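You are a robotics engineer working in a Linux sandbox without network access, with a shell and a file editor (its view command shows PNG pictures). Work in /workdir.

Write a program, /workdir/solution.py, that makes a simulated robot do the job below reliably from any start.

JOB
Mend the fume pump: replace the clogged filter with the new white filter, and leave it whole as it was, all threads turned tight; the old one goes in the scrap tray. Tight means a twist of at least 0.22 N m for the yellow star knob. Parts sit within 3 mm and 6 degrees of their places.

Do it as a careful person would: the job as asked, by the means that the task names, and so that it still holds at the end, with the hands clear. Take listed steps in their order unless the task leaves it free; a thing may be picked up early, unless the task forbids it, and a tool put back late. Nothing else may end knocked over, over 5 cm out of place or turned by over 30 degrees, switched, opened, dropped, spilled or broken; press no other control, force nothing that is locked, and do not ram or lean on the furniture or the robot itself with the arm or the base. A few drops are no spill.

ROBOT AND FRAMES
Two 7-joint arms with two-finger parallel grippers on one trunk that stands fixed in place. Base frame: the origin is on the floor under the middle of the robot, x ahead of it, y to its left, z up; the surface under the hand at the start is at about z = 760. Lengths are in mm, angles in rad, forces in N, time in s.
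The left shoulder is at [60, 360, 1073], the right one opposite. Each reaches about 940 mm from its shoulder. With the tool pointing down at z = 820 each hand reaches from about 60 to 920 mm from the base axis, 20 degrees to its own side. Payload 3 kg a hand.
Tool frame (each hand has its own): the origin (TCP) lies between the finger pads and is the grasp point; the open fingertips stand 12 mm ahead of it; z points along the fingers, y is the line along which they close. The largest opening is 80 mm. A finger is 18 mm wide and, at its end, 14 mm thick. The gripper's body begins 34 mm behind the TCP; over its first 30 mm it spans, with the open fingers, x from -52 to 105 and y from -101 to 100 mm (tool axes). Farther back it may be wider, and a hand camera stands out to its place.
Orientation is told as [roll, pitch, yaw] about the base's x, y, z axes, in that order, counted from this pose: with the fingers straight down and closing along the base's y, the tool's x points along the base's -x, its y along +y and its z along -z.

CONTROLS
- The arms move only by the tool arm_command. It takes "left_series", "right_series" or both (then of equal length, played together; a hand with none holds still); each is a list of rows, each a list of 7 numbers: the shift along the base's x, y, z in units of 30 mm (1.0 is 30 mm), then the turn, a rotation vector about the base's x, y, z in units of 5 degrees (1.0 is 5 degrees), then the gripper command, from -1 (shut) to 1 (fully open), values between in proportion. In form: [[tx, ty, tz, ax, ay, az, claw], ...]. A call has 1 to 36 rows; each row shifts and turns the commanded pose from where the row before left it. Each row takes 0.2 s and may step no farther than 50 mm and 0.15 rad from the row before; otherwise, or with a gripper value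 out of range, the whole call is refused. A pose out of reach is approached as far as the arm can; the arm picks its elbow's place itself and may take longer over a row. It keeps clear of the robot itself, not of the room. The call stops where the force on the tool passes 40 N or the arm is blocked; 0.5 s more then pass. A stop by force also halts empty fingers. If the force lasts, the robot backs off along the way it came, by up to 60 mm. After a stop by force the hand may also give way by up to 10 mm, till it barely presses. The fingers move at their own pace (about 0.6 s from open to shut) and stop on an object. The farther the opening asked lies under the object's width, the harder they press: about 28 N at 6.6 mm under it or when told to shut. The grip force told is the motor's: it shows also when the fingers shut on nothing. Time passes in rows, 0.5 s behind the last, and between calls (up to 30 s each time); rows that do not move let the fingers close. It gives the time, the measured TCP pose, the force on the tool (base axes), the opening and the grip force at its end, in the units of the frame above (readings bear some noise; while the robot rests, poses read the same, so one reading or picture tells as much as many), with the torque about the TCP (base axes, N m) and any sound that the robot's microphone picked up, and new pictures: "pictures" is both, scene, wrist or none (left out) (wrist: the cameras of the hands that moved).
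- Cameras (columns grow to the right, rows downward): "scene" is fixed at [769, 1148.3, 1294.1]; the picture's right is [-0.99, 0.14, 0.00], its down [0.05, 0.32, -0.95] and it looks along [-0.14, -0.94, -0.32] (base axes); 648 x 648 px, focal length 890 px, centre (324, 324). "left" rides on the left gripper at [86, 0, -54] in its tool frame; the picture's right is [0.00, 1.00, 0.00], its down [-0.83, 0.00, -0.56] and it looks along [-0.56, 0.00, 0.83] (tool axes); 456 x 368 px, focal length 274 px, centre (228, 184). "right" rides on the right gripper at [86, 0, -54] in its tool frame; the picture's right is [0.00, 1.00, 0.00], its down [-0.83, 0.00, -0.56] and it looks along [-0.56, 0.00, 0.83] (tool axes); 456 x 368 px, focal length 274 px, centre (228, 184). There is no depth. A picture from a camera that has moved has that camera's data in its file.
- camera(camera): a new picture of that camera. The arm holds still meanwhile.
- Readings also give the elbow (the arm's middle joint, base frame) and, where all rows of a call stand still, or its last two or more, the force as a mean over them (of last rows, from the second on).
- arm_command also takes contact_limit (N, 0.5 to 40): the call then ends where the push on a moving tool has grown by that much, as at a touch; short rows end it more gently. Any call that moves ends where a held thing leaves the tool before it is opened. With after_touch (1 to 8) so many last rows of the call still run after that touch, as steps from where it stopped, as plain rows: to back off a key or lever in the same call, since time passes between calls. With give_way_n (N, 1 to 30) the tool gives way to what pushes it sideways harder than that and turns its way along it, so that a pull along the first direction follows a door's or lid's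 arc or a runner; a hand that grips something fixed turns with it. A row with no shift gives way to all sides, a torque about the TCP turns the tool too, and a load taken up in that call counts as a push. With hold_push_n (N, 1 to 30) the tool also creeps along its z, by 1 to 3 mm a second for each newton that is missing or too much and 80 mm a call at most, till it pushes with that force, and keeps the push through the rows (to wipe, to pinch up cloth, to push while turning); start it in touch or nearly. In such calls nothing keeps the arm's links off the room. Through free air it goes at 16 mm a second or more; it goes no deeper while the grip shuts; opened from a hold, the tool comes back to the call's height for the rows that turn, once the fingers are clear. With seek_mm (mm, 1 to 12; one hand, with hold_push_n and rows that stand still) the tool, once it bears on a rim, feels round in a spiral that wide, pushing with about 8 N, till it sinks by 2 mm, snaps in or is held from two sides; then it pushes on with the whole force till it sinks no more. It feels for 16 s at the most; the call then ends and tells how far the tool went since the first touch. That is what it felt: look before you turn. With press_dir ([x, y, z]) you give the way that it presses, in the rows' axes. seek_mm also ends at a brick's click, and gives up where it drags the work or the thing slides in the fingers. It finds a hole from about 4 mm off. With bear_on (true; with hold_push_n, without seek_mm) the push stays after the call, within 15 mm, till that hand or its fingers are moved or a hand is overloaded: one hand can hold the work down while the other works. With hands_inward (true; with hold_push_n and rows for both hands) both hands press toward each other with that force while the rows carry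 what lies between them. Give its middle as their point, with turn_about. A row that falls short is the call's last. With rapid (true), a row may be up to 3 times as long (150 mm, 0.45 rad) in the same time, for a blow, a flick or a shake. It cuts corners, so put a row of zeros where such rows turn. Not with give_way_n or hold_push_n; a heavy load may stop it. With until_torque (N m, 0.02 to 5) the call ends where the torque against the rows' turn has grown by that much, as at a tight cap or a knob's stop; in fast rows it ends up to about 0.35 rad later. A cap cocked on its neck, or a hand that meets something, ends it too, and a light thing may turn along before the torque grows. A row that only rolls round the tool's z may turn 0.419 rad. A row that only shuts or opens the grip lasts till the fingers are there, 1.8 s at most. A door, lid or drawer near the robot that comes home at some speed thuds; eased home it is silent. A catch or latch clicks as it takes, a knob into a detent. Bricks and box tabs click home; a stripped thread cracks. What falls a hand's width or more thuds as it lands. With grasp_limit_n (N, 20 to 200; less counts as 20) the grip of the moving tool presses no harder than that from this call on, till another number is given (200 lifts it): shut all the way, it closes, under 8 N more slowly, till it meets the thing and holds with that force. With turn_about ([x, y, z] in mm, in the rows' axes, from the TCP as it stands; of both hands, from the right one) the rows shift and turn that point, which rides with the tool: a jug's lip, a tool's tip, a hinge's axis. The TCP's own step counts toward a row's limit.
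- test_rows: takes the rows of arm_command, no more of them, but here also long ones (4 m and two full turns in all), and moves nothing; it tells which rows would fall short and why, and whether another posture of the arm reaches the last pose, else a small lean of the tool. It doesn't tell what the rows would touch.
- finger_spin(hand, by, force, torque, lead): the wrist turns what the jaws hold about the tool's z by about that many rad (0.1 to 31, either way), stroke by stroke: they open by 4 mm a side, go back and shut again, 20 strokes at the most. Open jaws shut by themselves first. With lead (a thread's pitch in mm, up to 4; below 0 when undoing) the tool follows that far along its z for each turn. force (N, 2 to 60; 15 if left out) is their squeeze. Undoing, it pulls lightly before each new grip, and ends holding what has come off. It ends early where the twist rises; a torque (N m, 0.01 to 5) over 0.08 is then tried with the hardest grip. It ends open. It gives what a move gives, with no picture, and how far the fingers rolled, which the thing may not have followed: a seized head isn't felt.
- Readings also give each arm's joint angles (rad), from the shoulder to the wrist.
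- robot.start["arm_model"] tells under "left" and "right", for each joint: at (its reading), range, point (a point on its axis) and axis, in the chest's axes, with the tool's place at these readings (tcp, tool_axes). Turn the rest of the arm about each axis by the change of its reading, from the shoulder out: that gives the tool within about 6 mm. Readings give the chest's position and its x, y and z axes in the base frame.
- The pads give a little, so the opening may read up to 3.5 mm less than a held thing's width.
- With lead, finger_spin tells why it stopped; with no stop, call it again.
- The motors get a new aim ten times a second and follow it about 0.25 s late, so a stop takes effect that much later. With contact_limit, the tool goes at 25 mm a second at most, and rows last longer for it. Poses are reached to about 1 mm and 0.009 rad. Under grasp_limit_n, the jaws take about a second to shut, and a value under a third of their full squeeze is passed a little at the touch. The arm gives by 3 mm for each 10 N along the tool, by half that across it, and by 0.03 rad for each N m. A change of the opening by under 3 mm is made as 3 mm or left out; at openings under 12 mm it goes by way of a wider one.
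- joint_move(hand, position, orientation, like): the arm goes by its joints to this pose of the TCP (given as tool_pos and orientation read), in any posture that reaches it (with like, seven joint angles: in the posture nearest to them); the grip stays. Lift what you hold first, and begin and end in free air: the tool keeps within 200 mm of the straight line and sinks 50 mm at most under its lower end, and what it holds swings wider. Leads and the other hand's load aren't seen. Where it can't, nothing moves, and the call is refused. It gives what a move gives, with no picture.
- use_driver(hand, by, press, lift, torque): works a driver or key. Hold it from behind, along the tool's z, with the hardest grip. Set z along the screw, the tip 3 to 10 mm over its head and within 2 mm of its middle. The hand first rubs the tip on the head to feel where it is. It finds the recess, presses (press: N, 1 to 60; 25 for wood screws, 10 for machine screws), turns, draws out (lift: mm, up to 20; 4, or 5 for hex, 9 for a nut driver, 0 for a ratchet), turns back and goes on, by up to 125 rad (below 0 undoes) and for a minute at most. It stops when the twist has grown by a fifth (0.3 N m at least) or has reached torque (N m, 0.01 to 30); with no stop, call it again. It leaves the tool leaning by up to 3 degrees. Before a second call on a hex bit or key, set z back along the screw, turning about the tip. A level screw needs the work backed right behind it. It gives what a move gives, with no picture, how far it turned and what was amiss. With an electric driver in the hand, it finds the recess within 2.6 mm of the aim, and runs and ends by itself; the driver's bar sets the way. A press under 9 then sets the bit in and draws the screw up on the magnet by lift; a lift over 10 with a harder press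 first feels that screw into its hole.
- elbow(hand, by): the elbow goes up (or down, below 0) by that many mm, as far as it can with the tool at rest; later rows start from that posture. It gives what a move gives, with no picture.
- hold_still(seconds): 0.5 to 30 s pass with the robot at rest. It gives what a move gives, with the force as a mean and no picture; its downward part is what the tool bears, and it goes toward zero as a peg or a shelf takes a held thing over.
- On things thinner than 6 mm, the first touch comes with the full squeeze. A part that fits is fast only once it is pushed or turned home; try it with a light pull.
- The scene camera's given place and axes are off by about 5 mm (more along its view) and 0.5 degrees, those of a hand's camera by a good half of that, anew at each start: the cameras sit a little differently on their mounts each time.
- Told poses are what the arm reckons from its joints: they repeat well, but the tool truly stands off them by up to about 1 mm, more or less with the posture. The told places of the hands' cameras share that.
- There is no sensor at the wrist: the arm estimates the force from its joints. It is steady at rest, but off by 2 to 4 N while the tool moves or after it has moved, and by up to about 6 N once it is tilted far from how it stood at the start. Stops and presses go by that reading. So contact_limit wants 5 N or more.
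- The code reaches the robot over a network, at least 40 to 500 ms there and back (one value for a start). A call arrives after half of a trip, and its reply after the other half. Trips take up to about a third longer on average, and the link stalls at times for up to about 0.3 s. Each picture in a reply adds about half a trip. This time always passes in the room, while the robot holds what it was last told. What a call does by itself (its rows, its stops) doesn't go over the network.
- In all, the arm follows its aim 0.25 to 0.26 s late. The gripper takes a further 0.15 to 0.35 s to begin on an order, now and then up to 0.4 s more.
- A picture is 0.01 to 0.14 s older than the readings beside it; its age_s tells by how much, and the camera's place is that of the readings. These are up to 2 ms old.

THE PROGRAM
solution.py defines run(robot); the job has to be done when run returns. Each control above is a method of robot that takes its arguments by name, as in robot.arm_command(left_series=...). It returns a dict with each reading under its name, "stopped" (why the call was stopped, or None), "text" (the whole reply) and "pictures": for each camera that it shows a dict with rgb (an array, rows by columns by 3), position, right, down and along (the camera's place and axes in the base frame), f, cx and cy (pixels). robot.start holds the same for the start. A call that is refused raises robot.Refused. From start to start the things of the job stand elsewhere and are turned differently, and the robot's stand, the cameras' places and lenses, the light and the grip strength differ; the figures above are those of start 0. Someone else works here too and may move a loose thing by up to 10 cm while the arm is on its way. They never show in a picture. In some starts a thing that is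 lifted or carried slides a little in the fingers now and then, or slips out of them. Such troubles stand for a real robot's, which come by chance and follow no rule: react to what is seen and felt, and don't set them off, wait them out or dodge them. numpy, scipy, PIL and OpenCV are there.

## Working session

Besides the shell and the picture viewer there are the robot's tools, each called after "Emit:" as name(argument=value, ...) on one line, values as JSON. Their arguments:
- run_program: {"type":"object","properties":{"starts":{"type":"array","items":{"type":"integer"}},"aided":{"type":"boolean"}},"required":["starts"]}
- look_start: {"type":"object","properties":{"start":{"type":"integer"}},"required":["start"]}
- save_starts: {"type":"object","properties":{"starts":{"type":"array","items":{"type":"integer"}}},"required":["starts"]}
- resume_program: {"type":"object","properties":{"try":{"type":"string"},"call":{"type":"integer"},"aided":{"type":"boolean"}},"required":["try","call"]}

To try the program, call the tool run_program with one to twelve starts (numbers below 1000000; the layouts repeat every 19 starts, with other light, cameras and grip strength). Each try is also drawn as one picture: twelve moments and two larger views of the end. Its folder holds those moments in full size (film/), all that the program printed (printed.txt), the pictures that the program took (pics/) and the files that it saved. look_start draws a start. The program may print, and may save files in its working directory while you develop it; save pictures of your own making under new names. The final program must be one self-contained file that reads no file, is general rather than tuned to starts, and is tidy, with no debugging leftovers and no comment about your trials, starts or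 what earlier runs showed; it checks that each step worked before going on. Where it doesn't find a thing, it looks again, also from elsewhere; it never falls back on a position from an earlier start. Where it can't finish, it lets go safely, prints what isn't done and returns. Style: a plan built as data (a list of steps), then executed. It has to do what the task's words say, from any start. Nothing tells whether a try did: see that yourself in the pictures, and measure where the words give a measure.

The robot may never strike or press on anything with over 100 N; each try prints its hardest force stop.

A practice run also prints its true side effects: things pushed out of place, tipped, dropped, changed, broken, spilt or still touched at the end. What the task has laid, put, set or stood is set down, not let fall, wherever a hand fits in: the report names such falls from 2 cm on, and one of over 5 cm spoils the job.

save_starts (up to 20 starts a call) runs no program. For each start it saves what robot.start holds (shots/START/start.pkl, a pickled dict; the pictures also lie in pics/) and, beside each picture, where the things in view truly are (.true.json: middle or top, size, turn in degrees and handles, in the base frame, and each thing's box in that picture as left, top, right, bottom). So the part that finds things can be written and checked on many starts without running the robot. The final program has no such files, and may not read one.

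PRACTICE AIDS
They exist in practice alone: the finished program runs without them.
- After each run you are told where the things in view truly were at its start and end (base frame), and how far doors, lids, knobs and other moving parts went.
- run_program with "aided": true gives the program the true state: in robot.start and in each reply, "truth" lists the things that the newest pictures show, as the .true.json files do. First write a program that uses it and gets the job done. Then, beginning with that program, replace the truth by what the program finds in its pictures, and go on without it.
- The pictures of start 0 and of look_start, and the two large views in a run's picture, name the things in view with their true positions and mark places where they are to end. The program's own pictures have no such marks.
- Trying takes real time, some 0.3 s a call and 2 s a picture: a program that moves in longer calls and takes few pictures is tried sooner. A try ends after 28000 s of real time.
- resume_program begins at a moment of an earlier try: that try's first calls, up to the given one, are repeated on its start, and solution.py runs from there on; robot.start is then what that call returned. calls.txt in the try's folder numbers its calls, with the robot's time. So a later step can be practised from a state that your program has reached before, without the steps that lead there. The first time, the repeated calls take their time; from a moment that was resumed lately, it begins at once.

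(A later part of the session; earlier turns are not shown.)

```bash
cd /workdir/dev; wc -l p1_vision.py p2_motion.py p3_job.py p9_dev.py; cat p1_vision.py
```

```text
  492 p1_vision.py
  179 p2_motion.py
  549 p3_job.py
   64 p9_dev.py
 1284 total
"""Mend the fume pump: swap the clogged filter for the new one and close the pump again.

Lengths are in mm, angles in degrees, forces in N and torques in N m.  Every thing is found
in the hand cameras by fitting its outline to the picture.  The job is the list PLAN at the end.
"""
import copy
from collections import namedtuple
from dataclasses import dataclass, replace

import cv2
import numpy as np
from scipy.ndimage import map_coordinates
from scipy.optimize import least_squares
from scipy.spatial.transform import Rotation

BENCH = 760.0
UP = np.array([0.0, 0.0, 1.0])


# ---------------------------------------------------------------- geometry

def turn(axis, degrees):
    return Rotation.from_rotvec(degrees * np.asarray(axis, float), degrees=True).as_matrix()


def unit(v):
    return v / np.maximum(np.linalg.norm(v, axis=-1, keepdims=True), 1e-9)


def wrap(angle, period=360.0):
    return (angle + period / 2) % period - period / 2


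def at_height(xy, z):
    return np.array([xy[0], xy[1], z], float)


def apart(a, b):
    """The distance of two places as seen from above."""
    return np.linalg.norm(np.asarray(a)[..., :2] - np.asarray(b)[..., :2], axis=-1)


def grid(*axes):
    return np.stack(np.meshgrid(*axes, indexing="ij"), -1).reshape(-1, len(axes)).astype(float)


@dataclass
class Pose:
    """A frame: R holds its axes as columns, p is its origin."""
    R: np.ndarray
    p: np.ndarray

    def __matmul__(self, other):
        return Pose(self.R @ other.R, self.R @ other.p + self.p)

    def inverse(self):
        return Pose(self.R.T, -self.R.T @ self.p)

    def place(self, points):
        return np.asarray(points, float) @ self.R.T + self.p

    def local(self, points):
        return (np.asarray(points, float) - self.p) @ self.R

    def shifted(self, by):
        return Pose(self.R, self.p + by)

    def halfway(self, other):
        half_turn = Rotation.from_rotvec(Rotation.from_matrix(other.R @ self.R.T).as_rotvec() / 2)
        return Pose(half_turn.as_matrix() @ self.R, (self.p + other.p) / 2)

    @property
    def tilt(self):
        return np.degrees(np.arccos(np.clip(self.R[2, 2], -1, 1)))

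    @property
    def heading(self):
        return np.degrees(np.arctan2(self.R[1, 0], self.R[0, 0]))


def upright(xy, z, heading=0.0):
    return Pose(turn(UP, heading), at_height(xy, z))


# ---------------------------------------------------------------- the things

# Points on a thing's edges.  The sign is 1 where its tone falls outwards, 0 where it may also rise.
Edges = namedtuple("Edges", "points tangents outward sign")


def joined(pieces):
    return Edges(*map(np.concatenate, zip(*pieces)))


def only(edges, keep):
    return Edges(*(column[keep] for column in edges))


def circle(radius, height, count, centre=(0, 0), sign=1):
    phi = np.linspace(0, 2 * np.pi, count, endpoint=False)
    outward = np.stack([np.cos(phi), np.sin(phi), 0 * phi], 1)
    return Edges(at_height(centre, height) + radius * outward, np.cross(UP, outward), outward, np.full(count, sign))


def rectangle(x0, x1, y0, y1, height, count=14):
    corners = np.array([(x0, y0, height), (x1, y0, height), (x1, y1, height), (x0, y1, height)], float)
    sides = np.roll(corners, -1, 0) - corners
    points = corners[:, None] + np.linspace(0.08, 0.92, count)[:, None] * sides[:, None]
    tangents = np.repeat(unit(sides), count, 0)
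    return Edges(points.reshape(-1, 3), tangents, np.cross(tangents, UP), np.ones(4 * count))


class Pump:
    """Its frame lies on the bench under the stud, with y along the housing."""
    name, tone, height, radius = "fume pump", "not red", 151.0, 55.0
    top, pitch = 55.7, 1.0
    mark, slant = (0, 10, top), 20.0   # the point to watch past a held part, and the slant to watch it at
    core = (("yellow", grid((-12, -28, 4), (78, 56, 99), (top,))),
            ("red", np.r_[grid((20, 38), (55, 75, 95), (top,)), grid((-42, 42), (-34, 34), (top,))]))
    solid = np.r_[grid(np.linspace(-52, 52, 11), np.linspace(-55, 129, 19), (top,)), circle(40, 66, 24).points]
    stud = grid((0,), (0,), np.linspace(66, height, 10))

    def outline(self, eye):
        """The label, the four screws and the near side of the base ring."""
        screws = [circle(2.6, self.top, 10, xy) for xy in grid((-42, 42), (-45, 105))]
        ring = circle(38.9, self.top, 80)
        near = np.sum((eye - ring.points) * ring.outward, 1) > 5
        return joined([rectangle(-34.3, 9.9, 49.6, 105.9, self.top), only(ring, near), *screws])


class Tray:
    name, tone, height, radius = "scrap tray", "yellow", 19.0, 60.0
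    floor, inside = 2.0, (25.0, 33.0)
    mark, slant = (0, 0, 0), 14.0
    core = (("yellow", grid((0, -32, -16, 16, 32), (0, -40, -20, 20, 40), (height,))),)
    rim, foot = rectangle(-46, 46, -53.5, 53.5, height), rectangle(-46, 46, -53.5, 53.5, 0)
    solid = rim.points

    def outline(self, eye):
        """The foot of the walls that face the eye, and the rim of the others."""
        near = np.sum((eye - self.rim.points) * self.rim.outward, 1) > 0
        return joined([only(self.rim, ~near), only(self.foot, near)])


@dataclass(frozen=True)
class Drum:
    """A piece of a part: a cylinder about the part's axis, or a six-lobed star."""
    radius: float
    low: float
    high: float
    lobe: float = 0.0
    glass: bool = False

    def reach(self, points):
        return self.radius + self.lobe * np.cos(6 * np.arctan2(points[..., 1], points[..., 0]))

    def contains(self, points, margin):
        return (np.hypot(points[..., 0], points[..., 1]) < self.reach(points) - margin) \
            & (points[..., 2] > self.low + margin) & (points[..., 2] < self.high - margin)

    def outline(self, eye):
        radial = circle(1, 0, 60 if self.lobe else 40).points
        rim = self.reach(radial)[:, None] * radial
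        tangents = unit(np.roll(rim, -1, 0) - np.roll(rim, 1, 0))
        outward = np.cross(tangents, UP)
        facing = np.sum((eye - rim) * outward, 1)
        pieces = []
        for height, end in ((self.low, -1), (self.high, 1)):
            side_seen, end_seen = facing > 0, end * (eye[2] - height) > 0
            edges = Edges(rim + height * UP, tangents, outward + end * UP, 1 - (side_seen & end_seen | self.glass))
            pieces.append(only(edges, side_seen & (end < 0) if self.glass else side_seen | end_seen))
        heights = np.arange(self.low + 2, self.high - 1.5, 3.5)[:, None]
        for i in np.flatnonzero(facing * np.roll(facing, -1) < 0):
            j = (i + 1) % len(rim)
            flank = rim[i] + (rim[j] - rim[i]) * facing[i] / (facing[i] - facing[j])
            pieces.append(Edges(flank + heights * UP, UP + 0 * heights, outward[i] + 0 * heights,
                                np.full(len(heights), 1 - self.glass)))
        return joined(pieces)


@dataclass(frozen=True, eq=False)
class Part:
    """A part of the stack on the stud.  Its frame lies at its foot; it is held by its second drum."""
    name: str
    tone: str            # the picture channel in which it stands out
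    drums: tuple
    bore: float          # radius of the hole in its top
    seat: float          # height of its foot over the bench when it sits on the pump
    grip_height: float   # of the tool point over its foot
    grip_width: float
    leans: tuple         # of the tool, in order of preference

    @property
    def height(self):
        return self.drums[-1].high

    @property
    def radius(self):
        return max(drum.radius + drum.lobe for drum in self.drums)

    @property
    def core(self):
        drum = self.drums[1]
        heights = np.linspace(drum.high, drum.low, 5)[[1, 3]]
        return ((self.tone, np.concatenate([circle(0.7 * (drum.radius - drum.lobe), z, 6).points for z in heights])),)

    @property
    def solid(self):
        return np.concatenate([circle(drum.radius + drum.lobe, z, 20).points for drum in self.drums
                               for z in np.linspace(drum.low, drum.high, 2 + int(drum.high - drum.low) // 15)])

    def blocks(self, points, margin):
        return np.any([drum.contains(points, margin) for drum in self.drums if not drum.glass], 0)

    def outline(self, eye):
        edges = joined([drum.outline(eye) for drum in self.drums])
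        rays = unit(eye - edges.points)[:, None] * np.arange(0.7, 50, 0.7)[:, None]
        hidden = self.blocks(edges.points[:, None] + rays, 0.2).any(1) \
            | self.blocks(edges.points + (0.5, 0.5, 0) * edges.outward, -0.1)
        on_itself = self.blocks((edges.points + 0.5 * edges.outward)[:, None] - rays, 0).any(1)
        edges = edges._replace(sign=edges.sign * ~on_itself * (self.tone != "metal"))
        edges = only(edges, ~hidden & ((edges.sign > 0) | (self.tone != "yellow")))
        if self.bore and eye[2] > self.height + 5:
            return joined([edges, circle(self.bore, self.height, 16, sign=int(self.tone == "metal"))])
        return edges


PUMP, TRAY = Pump(), Tray()
FILTER_DRUMS = (Drum(25.7, 0, 2.5), Drum(25, 2.5, 40.8), Drum(25.7, 40.8, 43.3))
KNOB = Part("yellow star knob", "yellow", (Drum(8.3, 0, 11), Drum(15.3, 11, 21.4, lobe=2.2)), 0, 141, 17, 32, (0, 15))
COVER = Part("clear cover", "dark", (Drum(35.3, 0, 65, glass=True), Drum(13.4, 63.8, 80.5)), 3.8, 60, 81, 27, (0, 15))
DISC = Part("clamp disc", "metal", (Drum(21.6, 0, 3), Drum(9.25, 3, 13.7)), 3.85, 110, 16.5, 18, (0, 15))
OLD = Part("clogged filter", "dark", FILTER_DRUMS, 13.7, 66, 47, 51, (30,))
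NEW = replace(OLD, name="white filter")


# ---------------------------------------------------------------- pictures

EDGE_FLOOR = {"yellow": 0.06, "not red": 0.025, "dark": 0.01, "metal": 0.01}


def sample(image, uv):
    """Bilinear values of a one-channel image at pixel places (..., 2)."""
    return map_coordinates(image, [uv[..., 1] - 0.5, uv[..., 0] - 0.5], order=1, mode="nearest")


def pick(image, uv):
    """Nearest values of an image at pixel places; places outside get those of the border."""
    rows, columns = image.shape[:2]
    return image[np.clip(uv[..., 1], 0, rows - 1).astype(int), np.clip(uv[..., 0], 0, columns - 1).astype(int)]


def slope(image):
    soft = cv2.GaussianBlur(image, (0, 0), 1.0)
    return np.dstack([cv2.Sobel(soft, cv2.CV_32F, 1, 0), cv2.Sobel(soft, cv2.CV_32F, 0, 1)]) / 8


class View:
    """One picture of a hand camera, with the tool's pose at that moment.

    The mount holds three shifts and three turns by which the camera stands off its told pose.
    """

    def __init__(self, picture, tool, gap, mount):
        self.focal, self.centre = float(picture["f"]), np.array([picture["cx"], picture["cy"]], float)
        axes = np.column_stack([picture[key] for key in ("right", "down", "along")]).astype(float)
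        self.told = Pose(Rotation.from_matrix(axes).as_matrix(), np.array(picture["position"], float))
        self.tool, self.eye = tool, self.mounted(mount)
        self.split_colours(cv2.GaussianBlur(np.asarray(picture["rgb"], np.float32), (0, 0), 0.7))
        self.clear = np.pad(np.ones(np.subtract(self.grey.shape, 4), np.uint8), 2)
        for side in (-1, 1):
            for xs, ys, zs in (((-10, 10), (-1, 16), (-7.5, 13)), ((-12, 12), (4, 17), (-10, -4)),
                               ((-12, 12), (6, 28), (-36, -9))):
                self.blank(tool.place(grid(xs, side * (gap / 2 + np.array(ys)), zs)))

    def split_colours(self, rgb):
        """Makes channels that tell the things apart whatever the light and the colour cast."""
        white = np.median(rgb[rgb.sum(2) >= np.percentile(rgb.sum(2), 85)], axis=0)
        rgb = rgb / np.clip(white / white.mean(), 0.88, 1.12) / max(white.mean(), 120)
        r, g, b = np.moveaxis(rgb, 2, 0)
        total, self.grey = r + g + b + 0.12, rgb.mean(2)
        yellow = np.clip(3 * (np.minimum(r, 1.3 * g) - b - np.maximum(r - 1.6 * g, 0)) / total, 0, 1)
        self.tones = {"yellow": yellow, "not red": g - r, "dark": -np.sqrt(self.grey + 0.05), "metal": -self.grey}
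        self.slopes = {name: slope(tone) for name, tone in self.tones.items()}
        self.colours = {"yellow": yellow > 0.35, "red": r - 1.15 * np.maximum(g, b) > 0.04 * total,
                        "dark": self.grey < 0.5, "metal": (rgb.std(2) < 0.03 * total) & (self.grey > 0.12)}

    def mounted(self, mount):
        return self.told @ Pose(Rotation.from_rotvec(mount[3:], degrees=True).as_matrix(), mount[:3])

    def blank(self, points):
        cv2.fillConvexPoly(self.clear, cv2.convexHull(self.project(points).astype(np.int32)), 0)

    def past(self, parts):
        """This view without the pixels that the parts (a dict of their poses) hide."""
        view = copy.copy(self)
        view.clear = self.clear.copy()
        for part, pose in parts.items():
            for drum in part.drums:
                if not drum.glass:
                    rims = [circle(drum.radius + drum.lobe + 1.5, z, 16).points for z in (drum.low, drum.high)]
                    view.blank(pose.place(np.concatenate(rims)))
        return view

    def project(self, points, eye=None):
        seen = (eye or self.eye).local(points)
        return self.centre + self.focal * seen[..., :2] / np.maximum(seen[..., 2:], 1.0)

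    def on_level(self, uv, z):
        """The places at height z that these pixels show."""
        rays = np.c_[(uv - self.centre) / self.focal, np.ones(len(uv))] @ self.eye.R.T
        return self.eye.p + rays * (z - self.eye.p[2]) / np.minimum(rays[:, 2:], -1e-3)

    def outline(self, thing, pose):
        """A thing's edges in the picture: their points in its frame, pixels, outward normals and signs."""
        edges = thing.outline(pose.local(self.eye.p))
        uv, ahead, outside = (self.project(pose.place(edges.points + 0.1 * step))
                              for step in (0, edges.tangents, edges.outward))
        normal = unit(ahead - uv)[:, ::-1] * (1, -1)
        normal[np.sum(normal * (outside - uv), 1) < 0] *= -1
        return edges.points, uv, normal, edges.sign

    def match(self, thing, pose, reach):
        """Pairs a thing's outline with the picture's edges within so many pixels.

        Gives the paired points, their pixels, normals and weights, and the share of the outline that fits.
        """
        points, uv, normal, sign = self.outline(thing, pose)
        offsets = np.arange(-reach - 1, reach + 1.01, 0.5)
        profile = sample(self.tones[thing.tone], uv[:, None] + offsets[:, None] * normal[:, None])
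        fall = profile[:, :-2] - profile[:, 2:]
        fall = np.where(sign[:, None] > 0, fall, np.abs(fall))
        before, here, after, offsets = fall[:, :-2], fall[:, 1:-1], fall[:, 2:], offsets[2:-2]
        peak = (here >= before) & (here > after) & (here > EDGE_FLOOR[thing.tone])
        best = np.arange(len(uv)), np.argmax(peak * np.sqrt(np.abs(here)) * np.exp(-(offsets / reach) ** 2), 1)
        offset = offsets[best[1]] + 0.25 * (before - after)[best] / np.minimum(before - 2 * here + after, -1e-6)[best]
        weight = (0.6 + 0.4 * sign) * pick(self.clear, uv)
        found = peak[best] & (weight > 0)
        share = weight[found & (np.abs(offset) < 1.1)].sum() / max(weight.sum(), 0.3 * len(uv))
        return (points[found], (uv + offset[:, None] * normal)[found], normal[found], weight[found]), share

    def misses(self, pairs, pose, eye=None):
        points, uv, normal, weight = pairs
        return weight * np.sum((self.project(pose.place(points), eye) - uv) * normal, 1)


# ---------------------------------------------------------------- finding things

def settle(misses, unknowns):
    """Least squares in which far misses (pixels) count little and each unknown is held near 0 +- 1."""
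    def residuals(x):
        miss = misses(x)
        return np.r_[np.sign(miss) * np.sqrt(0.5 * np.log1p((miss / 0.6) ** 2)), x]

    return least_squares(residuals, unknowns, max_nfev=20).x


def fit(view, thing, start, spread, axes):
    """Fits a thing's outline; spread tells how far it may shift along and turn about the axes."""
    pivot, unknowns, pose = start.place(0.8 * thing.height * UP), np.zeros(6), start

    def posed(unknowns):
        change = unknowns * spread
        R = Rotation.from_rotvec(axes @ change[3:], degrees=True).as_matrix()
        return Pose(R @ start.R, R @ (start.p - pivot) + pivot + axes @ change[:3])

    for reach in (5, 3, 2):
        pairs, _ = view.match(thing, pose, reach)
        unknowns = settle(lambda x: view.misses(pairs, posed(x)), unknowns)
        pose = posed(unknowns)
    return pose


def coloured(view, thing, pose, shifts):
    """Those shifts of a pose at which the picture has the thing's colours."""
    for colour, points in thing.core:
        uv = view.project(pose.place(points) + shifts[:, None])
        shown = pick(view.clear, uv) > 0
        shifts = shifts[(pick(view.colours[colour], uv) & shown).sum(1) > 0.75 * np.maximum(shown.sum(1), 2)]
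    return shifts


def rate(view, thing, pose, shifts):
    """How well the picture's edges show the thing at each shift of a pose, from 0 to 1."""
    points, _, normal, sign = view.outline(thing, pose.shifted(shifts.mean(0)))
    uv = view.project(pose.place(points) + shifts[:, None])
    slopes = pick(view.slopes[thing.tone], uv)
    fall = -np.sum(slopes * normal, 2)
    fall = np.where(sign > 0, np.maximum(fall, 0), np.abs(fall))
    merit = fall / (fall + EDGE_FLOOR[thing.tone]) * (fall / (np.linalg.norm(slopes, axis=2) + 1e-6)) ** 4
    weight = (0.6 + 0.4 * sign) * pick(view.clear, uv)
    return np.sum(merit * weight, 1) / np.maximum(weight.sum(1), 0.3 * len(points))


def best_of(view, thing, guesses, spread, axes=np.eye(3)):
    """The best fitting pose near any of the guesses (pairs of a pose and its shifts), and its rating."""
    rated = []
    for pose, shifts in guesses:
        shifts = coloured(view, thing, pose, shifts)
        tiles = np.round(shifts / 60)
        for tile in np.unique(tiles, axis=0):
            some = shifts[(tiles == tile).all(1)]
            ratings = rate(view, thing, pose, some)
            rated.append((ratings.max(), pose.shifted(some[ratings.argmax()])))
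    best = (None, 0.0)
    for _, guess in sorted(rated, key=lambda pair: -pair[0])[:4]:
        pose = fit(view, thing, guess, spread, axes)
        rating = (view.match(thing, pose, 2)[1] + rate(view, thing, pose, np.zeros((1, 3)))[0]) / 2
        best = max(best, (pose, rating), key=lambda pair: pair[1])
    return best


def headings(thing):
    """The headings at which a standing thing looks different."""
    return {PUMP: range(0, 360, 4), TRAY: range(0, 180, 6), KNOB: range(0, 60, 12)}.get(thing, (0,))


def seek_near(view, thing, pose, radius=10):
    """Looks for a thing close to where it should be."""
    steps = np.arange(-radius, radius + 0.1, 1.0)
    turns = headings(thing) if thing is KNOB else (0,)
    guesses = [(pose @ upright((0, 0), 0, angle), grid(steps, steps, (0,))) for angle in turns]
    return best_of(view, thing, guesses, (5, 5, 0, 0, 0, 5 * (len(headings(thing)) > 1)))


def seek_wide(view, thing, rests, allowed):
    """Looks for a thing at rest in any of the ways given (poses over the origin), wherever it is allowed."""
    colour, points = thing.core[0]
    pixels = 2 * np.argwhere((view.colours[colour] * view.clear)[::2, ::2])[:, ::-1] + 0.5
    guesses = []
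    for rest in rests:
        anchor = rest.place(points[0])
        shifts = view.on_level(pixels, anchor[2]) - anchor
        guesses.append((rest, shifts[allowed(rest.p + shifts) & (apart(anchor + shifts, view.eye.p) < 550)]))
    return best_of(view, thing, guesses, (8, 8, 0, 0, 0, 8 * (len(rests) > 1)))


def seek_held(view, part, expected):
    """Looks for a part between the fingers.  It counts as slid or tipped only if that fits plainly better."""
    closing, axis = view.tool.R[:, 1], expected.R[:, 2]
    axes = np.column_stack([np.cross(closing, axis), closing, axis])
    spin, drops = 5 * (part is KNOB), np.arange(-14, 2.1, 0.8)
    firm = best_of(view, part, [(expected, np.zeros((1, 3)))], (0.7, 0.3, 0.1, 0.2, 0.3, spin), axes)
    slid = best_of(view, part, [(expected, drops[:, None] * axis)], (0.5, 0.3, 1, 0.2, 0.3, spin), axes)
    shifts = grid(np.arange(-8, 8.1, 0.8), (0,), drops) @ axes.T
    guesses = [(Pose(turn(closing, tip), view.tool.p) @ expected.shifted(-view.tool.p), shifts)
               for tip in range(-36, 37, 3)]
    tipped = best_of(view, part, guesses, (2, 0.3, 1, 0.3, 2, spin), axes)
    return (firm, slid, tipped)[np.argmax([firm[1], slid[1] - 0.05, tipped[1] - 0.13])]


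def calibrate(sightings):
    """The camera's mount and the pump's pose that agree best with sightings (view, thing, pose) from several sides.

    A thing other than the pump is the knob, which shares the pump's axis.
    """
    rough = {thing: pose for _, thing, pose in sightings}
    origin = np.r_[np.zeros(6), rough[PUMP].p[:2], [pose.heading for pose in rough.values()]]
    spread = np.r_[3, 3, 3, 0.35, 0.35, 0.35, np.full(2 + len(rough), 20)]
    pairs = [view.match(thing, pose @ upright((0, 0), 0, 60 * round((rough[thing].heading - pose.heading) / 60)), 2)[0]
             for view, thing, pose in sightings]

    def solution(unknowns):
        x = origin + spread * unknowns
        return x[:6], {thing: upright(x[6:8], rough[thing].p[2], heading) for thing, heading in zip(rough, x[8:])}

    def misses(unknowns):
        mount, poses = solution(unknowns)
        return np.concatenate([view.misses(some, poses[thing], view.mounted(mount))
                               for (view, thing, _), some in zip(sightings, pairs)])

    unknowns = least_squares(lambda x: np.r_[misses(x), x], 0 * spread).x
    for reach in (3, 2):
        mount, poses = solution(settle(misses, unknowns))
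        for view, _, _ in sightings:
            view.eye = view.mounted(mount)
        pairs = [view.match(thing, poses[thing], reach)[0] for view, thing, _ in sightings]
    mount, poses = solution(settle(misses, unknowns))
    return mount, poses[PUMP]


def free_bench(view):
    """Places on the bench, each with its distance to the nearest thing or edge."""
    step, size = 5.0, 200
    steps = step * (np.arange(size) - size / 2)
    places = grid(steps, steps, (0,)) + at_height(view.eye.p, BENCH)
    even = cv2.GaussianBlur(view.grey, (0, 0), 1.0)
    bare = (even > 0.55) & (np.linalg.norm(slope(even), axis=2) < 0.012) & ~view.colours["yellow"]
    bare = pick(bare * view.clear, view.project(places)).reshape(size, size)
    _, labels, sizes, _ = cv2.connectedComponentsWithStats(bare.astype(np.uint8), connectivity=4)
    bench = labels == 1 + sizes[1:, cv2.CC_STAT_AREA].argmax()
    return places, step * cv2.distanceTransform(bench.astype(np.uint8), cv2.DIST_L2, 5).ravel()
```

```bash
cd /workdir/dev; cat p2_motion.py
```

```text
# ---------------------------------------------------------------- the arms

class Trouble(Exception):
    """Something has gone wrong that is worth another try."""


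POINTING_DOWN = np.diag([-1.0, 1.0, -1.0])
CAMERA = np.array([86.0, 0.0, -54.0])
HAND_BODY = np.array([(-52, -101, -200), (105, 101, -34)])
SHOULDER_SPAN, ARM_SPAN, WRIST_SPAN = 88.0, 711.0, 207.0


@dataclass
class Stance:
    """How the tool stands: its point, its yaw, and its lean about the line along which it closes."""
    p: np.ndarray
    yaw: float
    lean: float

    @property
    def pose(self):
        return Pose(turn(UP, self.yaw) @ turn((0, -1, 0), self.lean) @ POINTING_DOWN, self.p)

    def raised(self, by):
        return replace(self, p=self.p + by * UP)

    def at_least(self, z):
        return self.raised(max(z - self.p[2], 0))

    def towards(self, goal, step):
        """Stances on the straight way to a goal, one for each row."""
        count = max(1, int(np.ceil(max(np.linalg.norm(goal.p - self.p) / step,
                                       np.hypot(goal.yaw - self.yaw, goal.lean - self.lean) / 7.5))))
        return [Stance(*row) for row in zip(*(np.linspace(a, b, count + 1)[1:] for a, b in
                                              ((self.p, goal.p), (self.yaw, goal.yaw), (self.lean, goal.lean))))]

    def clearance(self, points, gap):
        """How near the hand comes to any of the points when it goes down to this stance."""
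        fingers = np.array([(-12, -gap / 2 - 18, -34), (12, gap / 2 + 18, 12)])
        local = np.concatenate([self.raised(z).pose.local(points) for z in (0, 15, 30, 45, 60)])
        return min(np.linalg.norm(local - np.clip(local, *box), axis=1).min() for box in (HAND_BODY, fingers))


class Arm:
    def __init__(self, robot, side):
        self.robot, self.side, self.readings = robot, side, robot.start
        self.sense = 1 if side == "right" else -1
        self.shoulder = np.array([60.0, -360.0 * self.sense, 1073.0])
        self.home = Stance(np.array([430.0, -480.0 * self.sense, 1090.0]), 0.0, 0.0)
        self.aim = self.tool   # the commanded pose, from which the next row counts, as well as it can be told
        self.opening = 80.0
        self.mount = np.zeros(6)
        self.held = None       # the part between the fingers
        self.in_hand = None    # its pose in the tool's frame

    def read(self, name):
        return np.array(self.readings[f"{self.side}_{name}"], float)

    @property
    def tool(self):
        return Pose(Rotation.from_euler("xyz", self.read("orientation")).as_matrix() @ POINTING_DOWN,
                    self.read("tool_pos"))

    @property
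    def stance(self):
        """The stance aimed at; the wrist joint tells which whole turn the yaw is in."""
        _, pitch, yaw = Rotation.from_matrix(self.aim.R @ POINTING_DOWN).as_euler("xyz", degrees=True)
        rough = self.bearing(self.aim.p) + self.sense * (12 - np.degrees(self.read("joint angles")[6]))
        return Stance(self.aim.p, rough + wrap(yaw - rough), -pitch)

    @property
    def load(self):
        """The pose of the held part."""
        return self.tool @ self.in_hand

    def bearing(self, place):
        return np.degrees(np.arctan2(place[1] - self.shoulder[1], place[0] - self.shoulder[0]))

    def yaws(self, place):
        """The yaws that the wrist allows over a place, in rising order."""
        return np.sort(self.bearing(place) + self.sense * np.arange(-70, 171, 10))

    def within_reach(self, stance):
        """The stance itself if the arm reaches it, else the nearest one towards the shoulder."""
        wrist = stance.p - WRIST_SPAN * stance.pose.R[:, 2] - self.shoulder
        excess = np.hypot(*wrist[:2]) - SHOULDER_SPAN - np.sqrt(ARM_SPAN ** 2 - wrist[2] ** 2)
        return replace(stance, p=stance.p - max(excess, 0) * unit(at_height(wrist, 0)))

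    def reaches(self, *stances):
        return all(apart(self.within_reach(stance).p, stance.p) < 0.01 for stance in stances)

    def watching(self, place, z, yaw=None, lean=0.0, slant=24.0):
        """A stance at height z whose camera sees a place at that slant, or the nearest one in reach."""
        stance = Stance(at_height(place, z), self.bearing(place) if yaw is None else yaw, lean)
        camera = stance.pose.place(CAMERA)
        ahead = (camera[2] - place[2]) * np.tan(np.radians(slant)) * turn(UP, stance.yaw)[:, 0]
        return self.within_reach(replace(stance, p=stance.p + at_height(place - camera - ahead, 0)))

    def carrying(self, place, yaw):
        """The stance in which the held part stands upright with its foot at a place."""
        axis, height = self.in_hand.R[:, 2], self.held.drums[1].low
        stance = Stance(place + height * UP, yaw, np.degrees(np.arctan2(-axis[0], -axis[2])))
        stance.p -= stance.pose.R @ self.in_hand.place(height * UP)
        return stance

    def send(self, poses, pictures="none", **options):
        """Makes one call that goes through the poses, one a row."""
        start, goal = self.aim, poses[-1]
        rows = [[*(b.p - a.p) / 30, *Rotation.from_matrix(b.R @ a.R.T).as_rotvec(degrees=True) / 5, self.opening / 40 - 1]
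                for a, b in zip([start, *poses], poses)]
        try:
            self.readings = self.robot.arm_command(**{f"{self.side}_series": np.array(rows).tolist()},
                                                   pictures=pictures, **options)
        except self.robot.Refused as refusal:
            raise Trouble(f"the robot refused a move ({refusal})") from refusal
        if self.stopped and "contact_limit" in options:
            way = unit(goal.p - start.p)
            goal = Pose(goal.R, start.p + way * (way @ (self.tool.p - start.p)))
        elif self.stopped or options.keys() & {"give_way_n", "hold_push_n"}:
            goal = self.tool
        self.aim = goal.halfway(self.tool) if np.linalg.norm(goal.p - self.tool.p) < 5 else self.tool
        if self.has_lost_hold():
            raise Trouble(f"the {self.held.name} has slipped out of the fingers")

    @property
    def stopped(self):
        return self.readings["stopped"]

    def has_lost_hold(self):
        return self.held is not None and (self.read("finger_gap") < self.held.grip_width - 7
                                          or "left the tool" in (self.stopped or ""))

    def play(self, stances, **options):
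        """Goes through the stances, one a row, unless the robot stops on the way."""
        for first in range(0, len(stances), 36):
            self.send([stance.pose for stance in stances[first:first + 36]], **options)
            if self.stopped:
                break

    def move(self, *goals):
        """Goes through free air by way of the goals."""
        path = [self.stance]
        for goal in goals:
            path += path[-1].towards(goal, 35 if self.held else 40) + [goal]
        path = [self.within_reach(stance) for stance in path[1:-1]]
        self.play(path)
        if self.stopped or np.linalg.norm(self.tool.p - path[-1].p) > 6:
            raise Trouble(f"the {self.side} hand did not get through")

    def feel(self, z, below=0.0, force=7.0, step=4.0):
        """Goes slowly to height z and so far below it, but only up to a firm touch.  Tells whether it got to z."""
        sense = np.sign(z - below - self.aim.p[2])
        for _ in range(5):
            start, before = self.stance, self.tool.p[2]
            self.play(start.towards(start.raised(z - below - start.p[2]), step), contact_limit=force)
            if sense * (z - self.tool.p[2]) < 2.5:
                return True
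            if sense * (self.tool.p[2] - before) < 1.5:
                break
        return False

    def twist(self, by, start=None, rate=23.0, **options):
        """Turns about the upright through the tool point, so far a row.  Gives the angle that it got round."""
        start = start or self.stance
        start, rate = (replace(start, lean=0.0), rate) if abs(start.lean) < 1.5 else (start, min(rate, 7.5))
        angles = np.linspace(0, by, 1 + int(np.ceil(abs(by) / rate)))[1:]
        self.play(self.stance.towards(start, 20) + [replace(start, yaw=start.yaw + angle) for angle in angles],
                  **options)
        return self.stance.yaw - start.yaw

    def jaws(self, opening):
        self.opening = min(opening, 80.0)
        self.send([self.aim])

    def look(self):
        self.send([self.aim], pictures="wrist")
        return View(self.readings["pictures"][self.side], self.tool, self.read("finger_gap"), self.mount)
```

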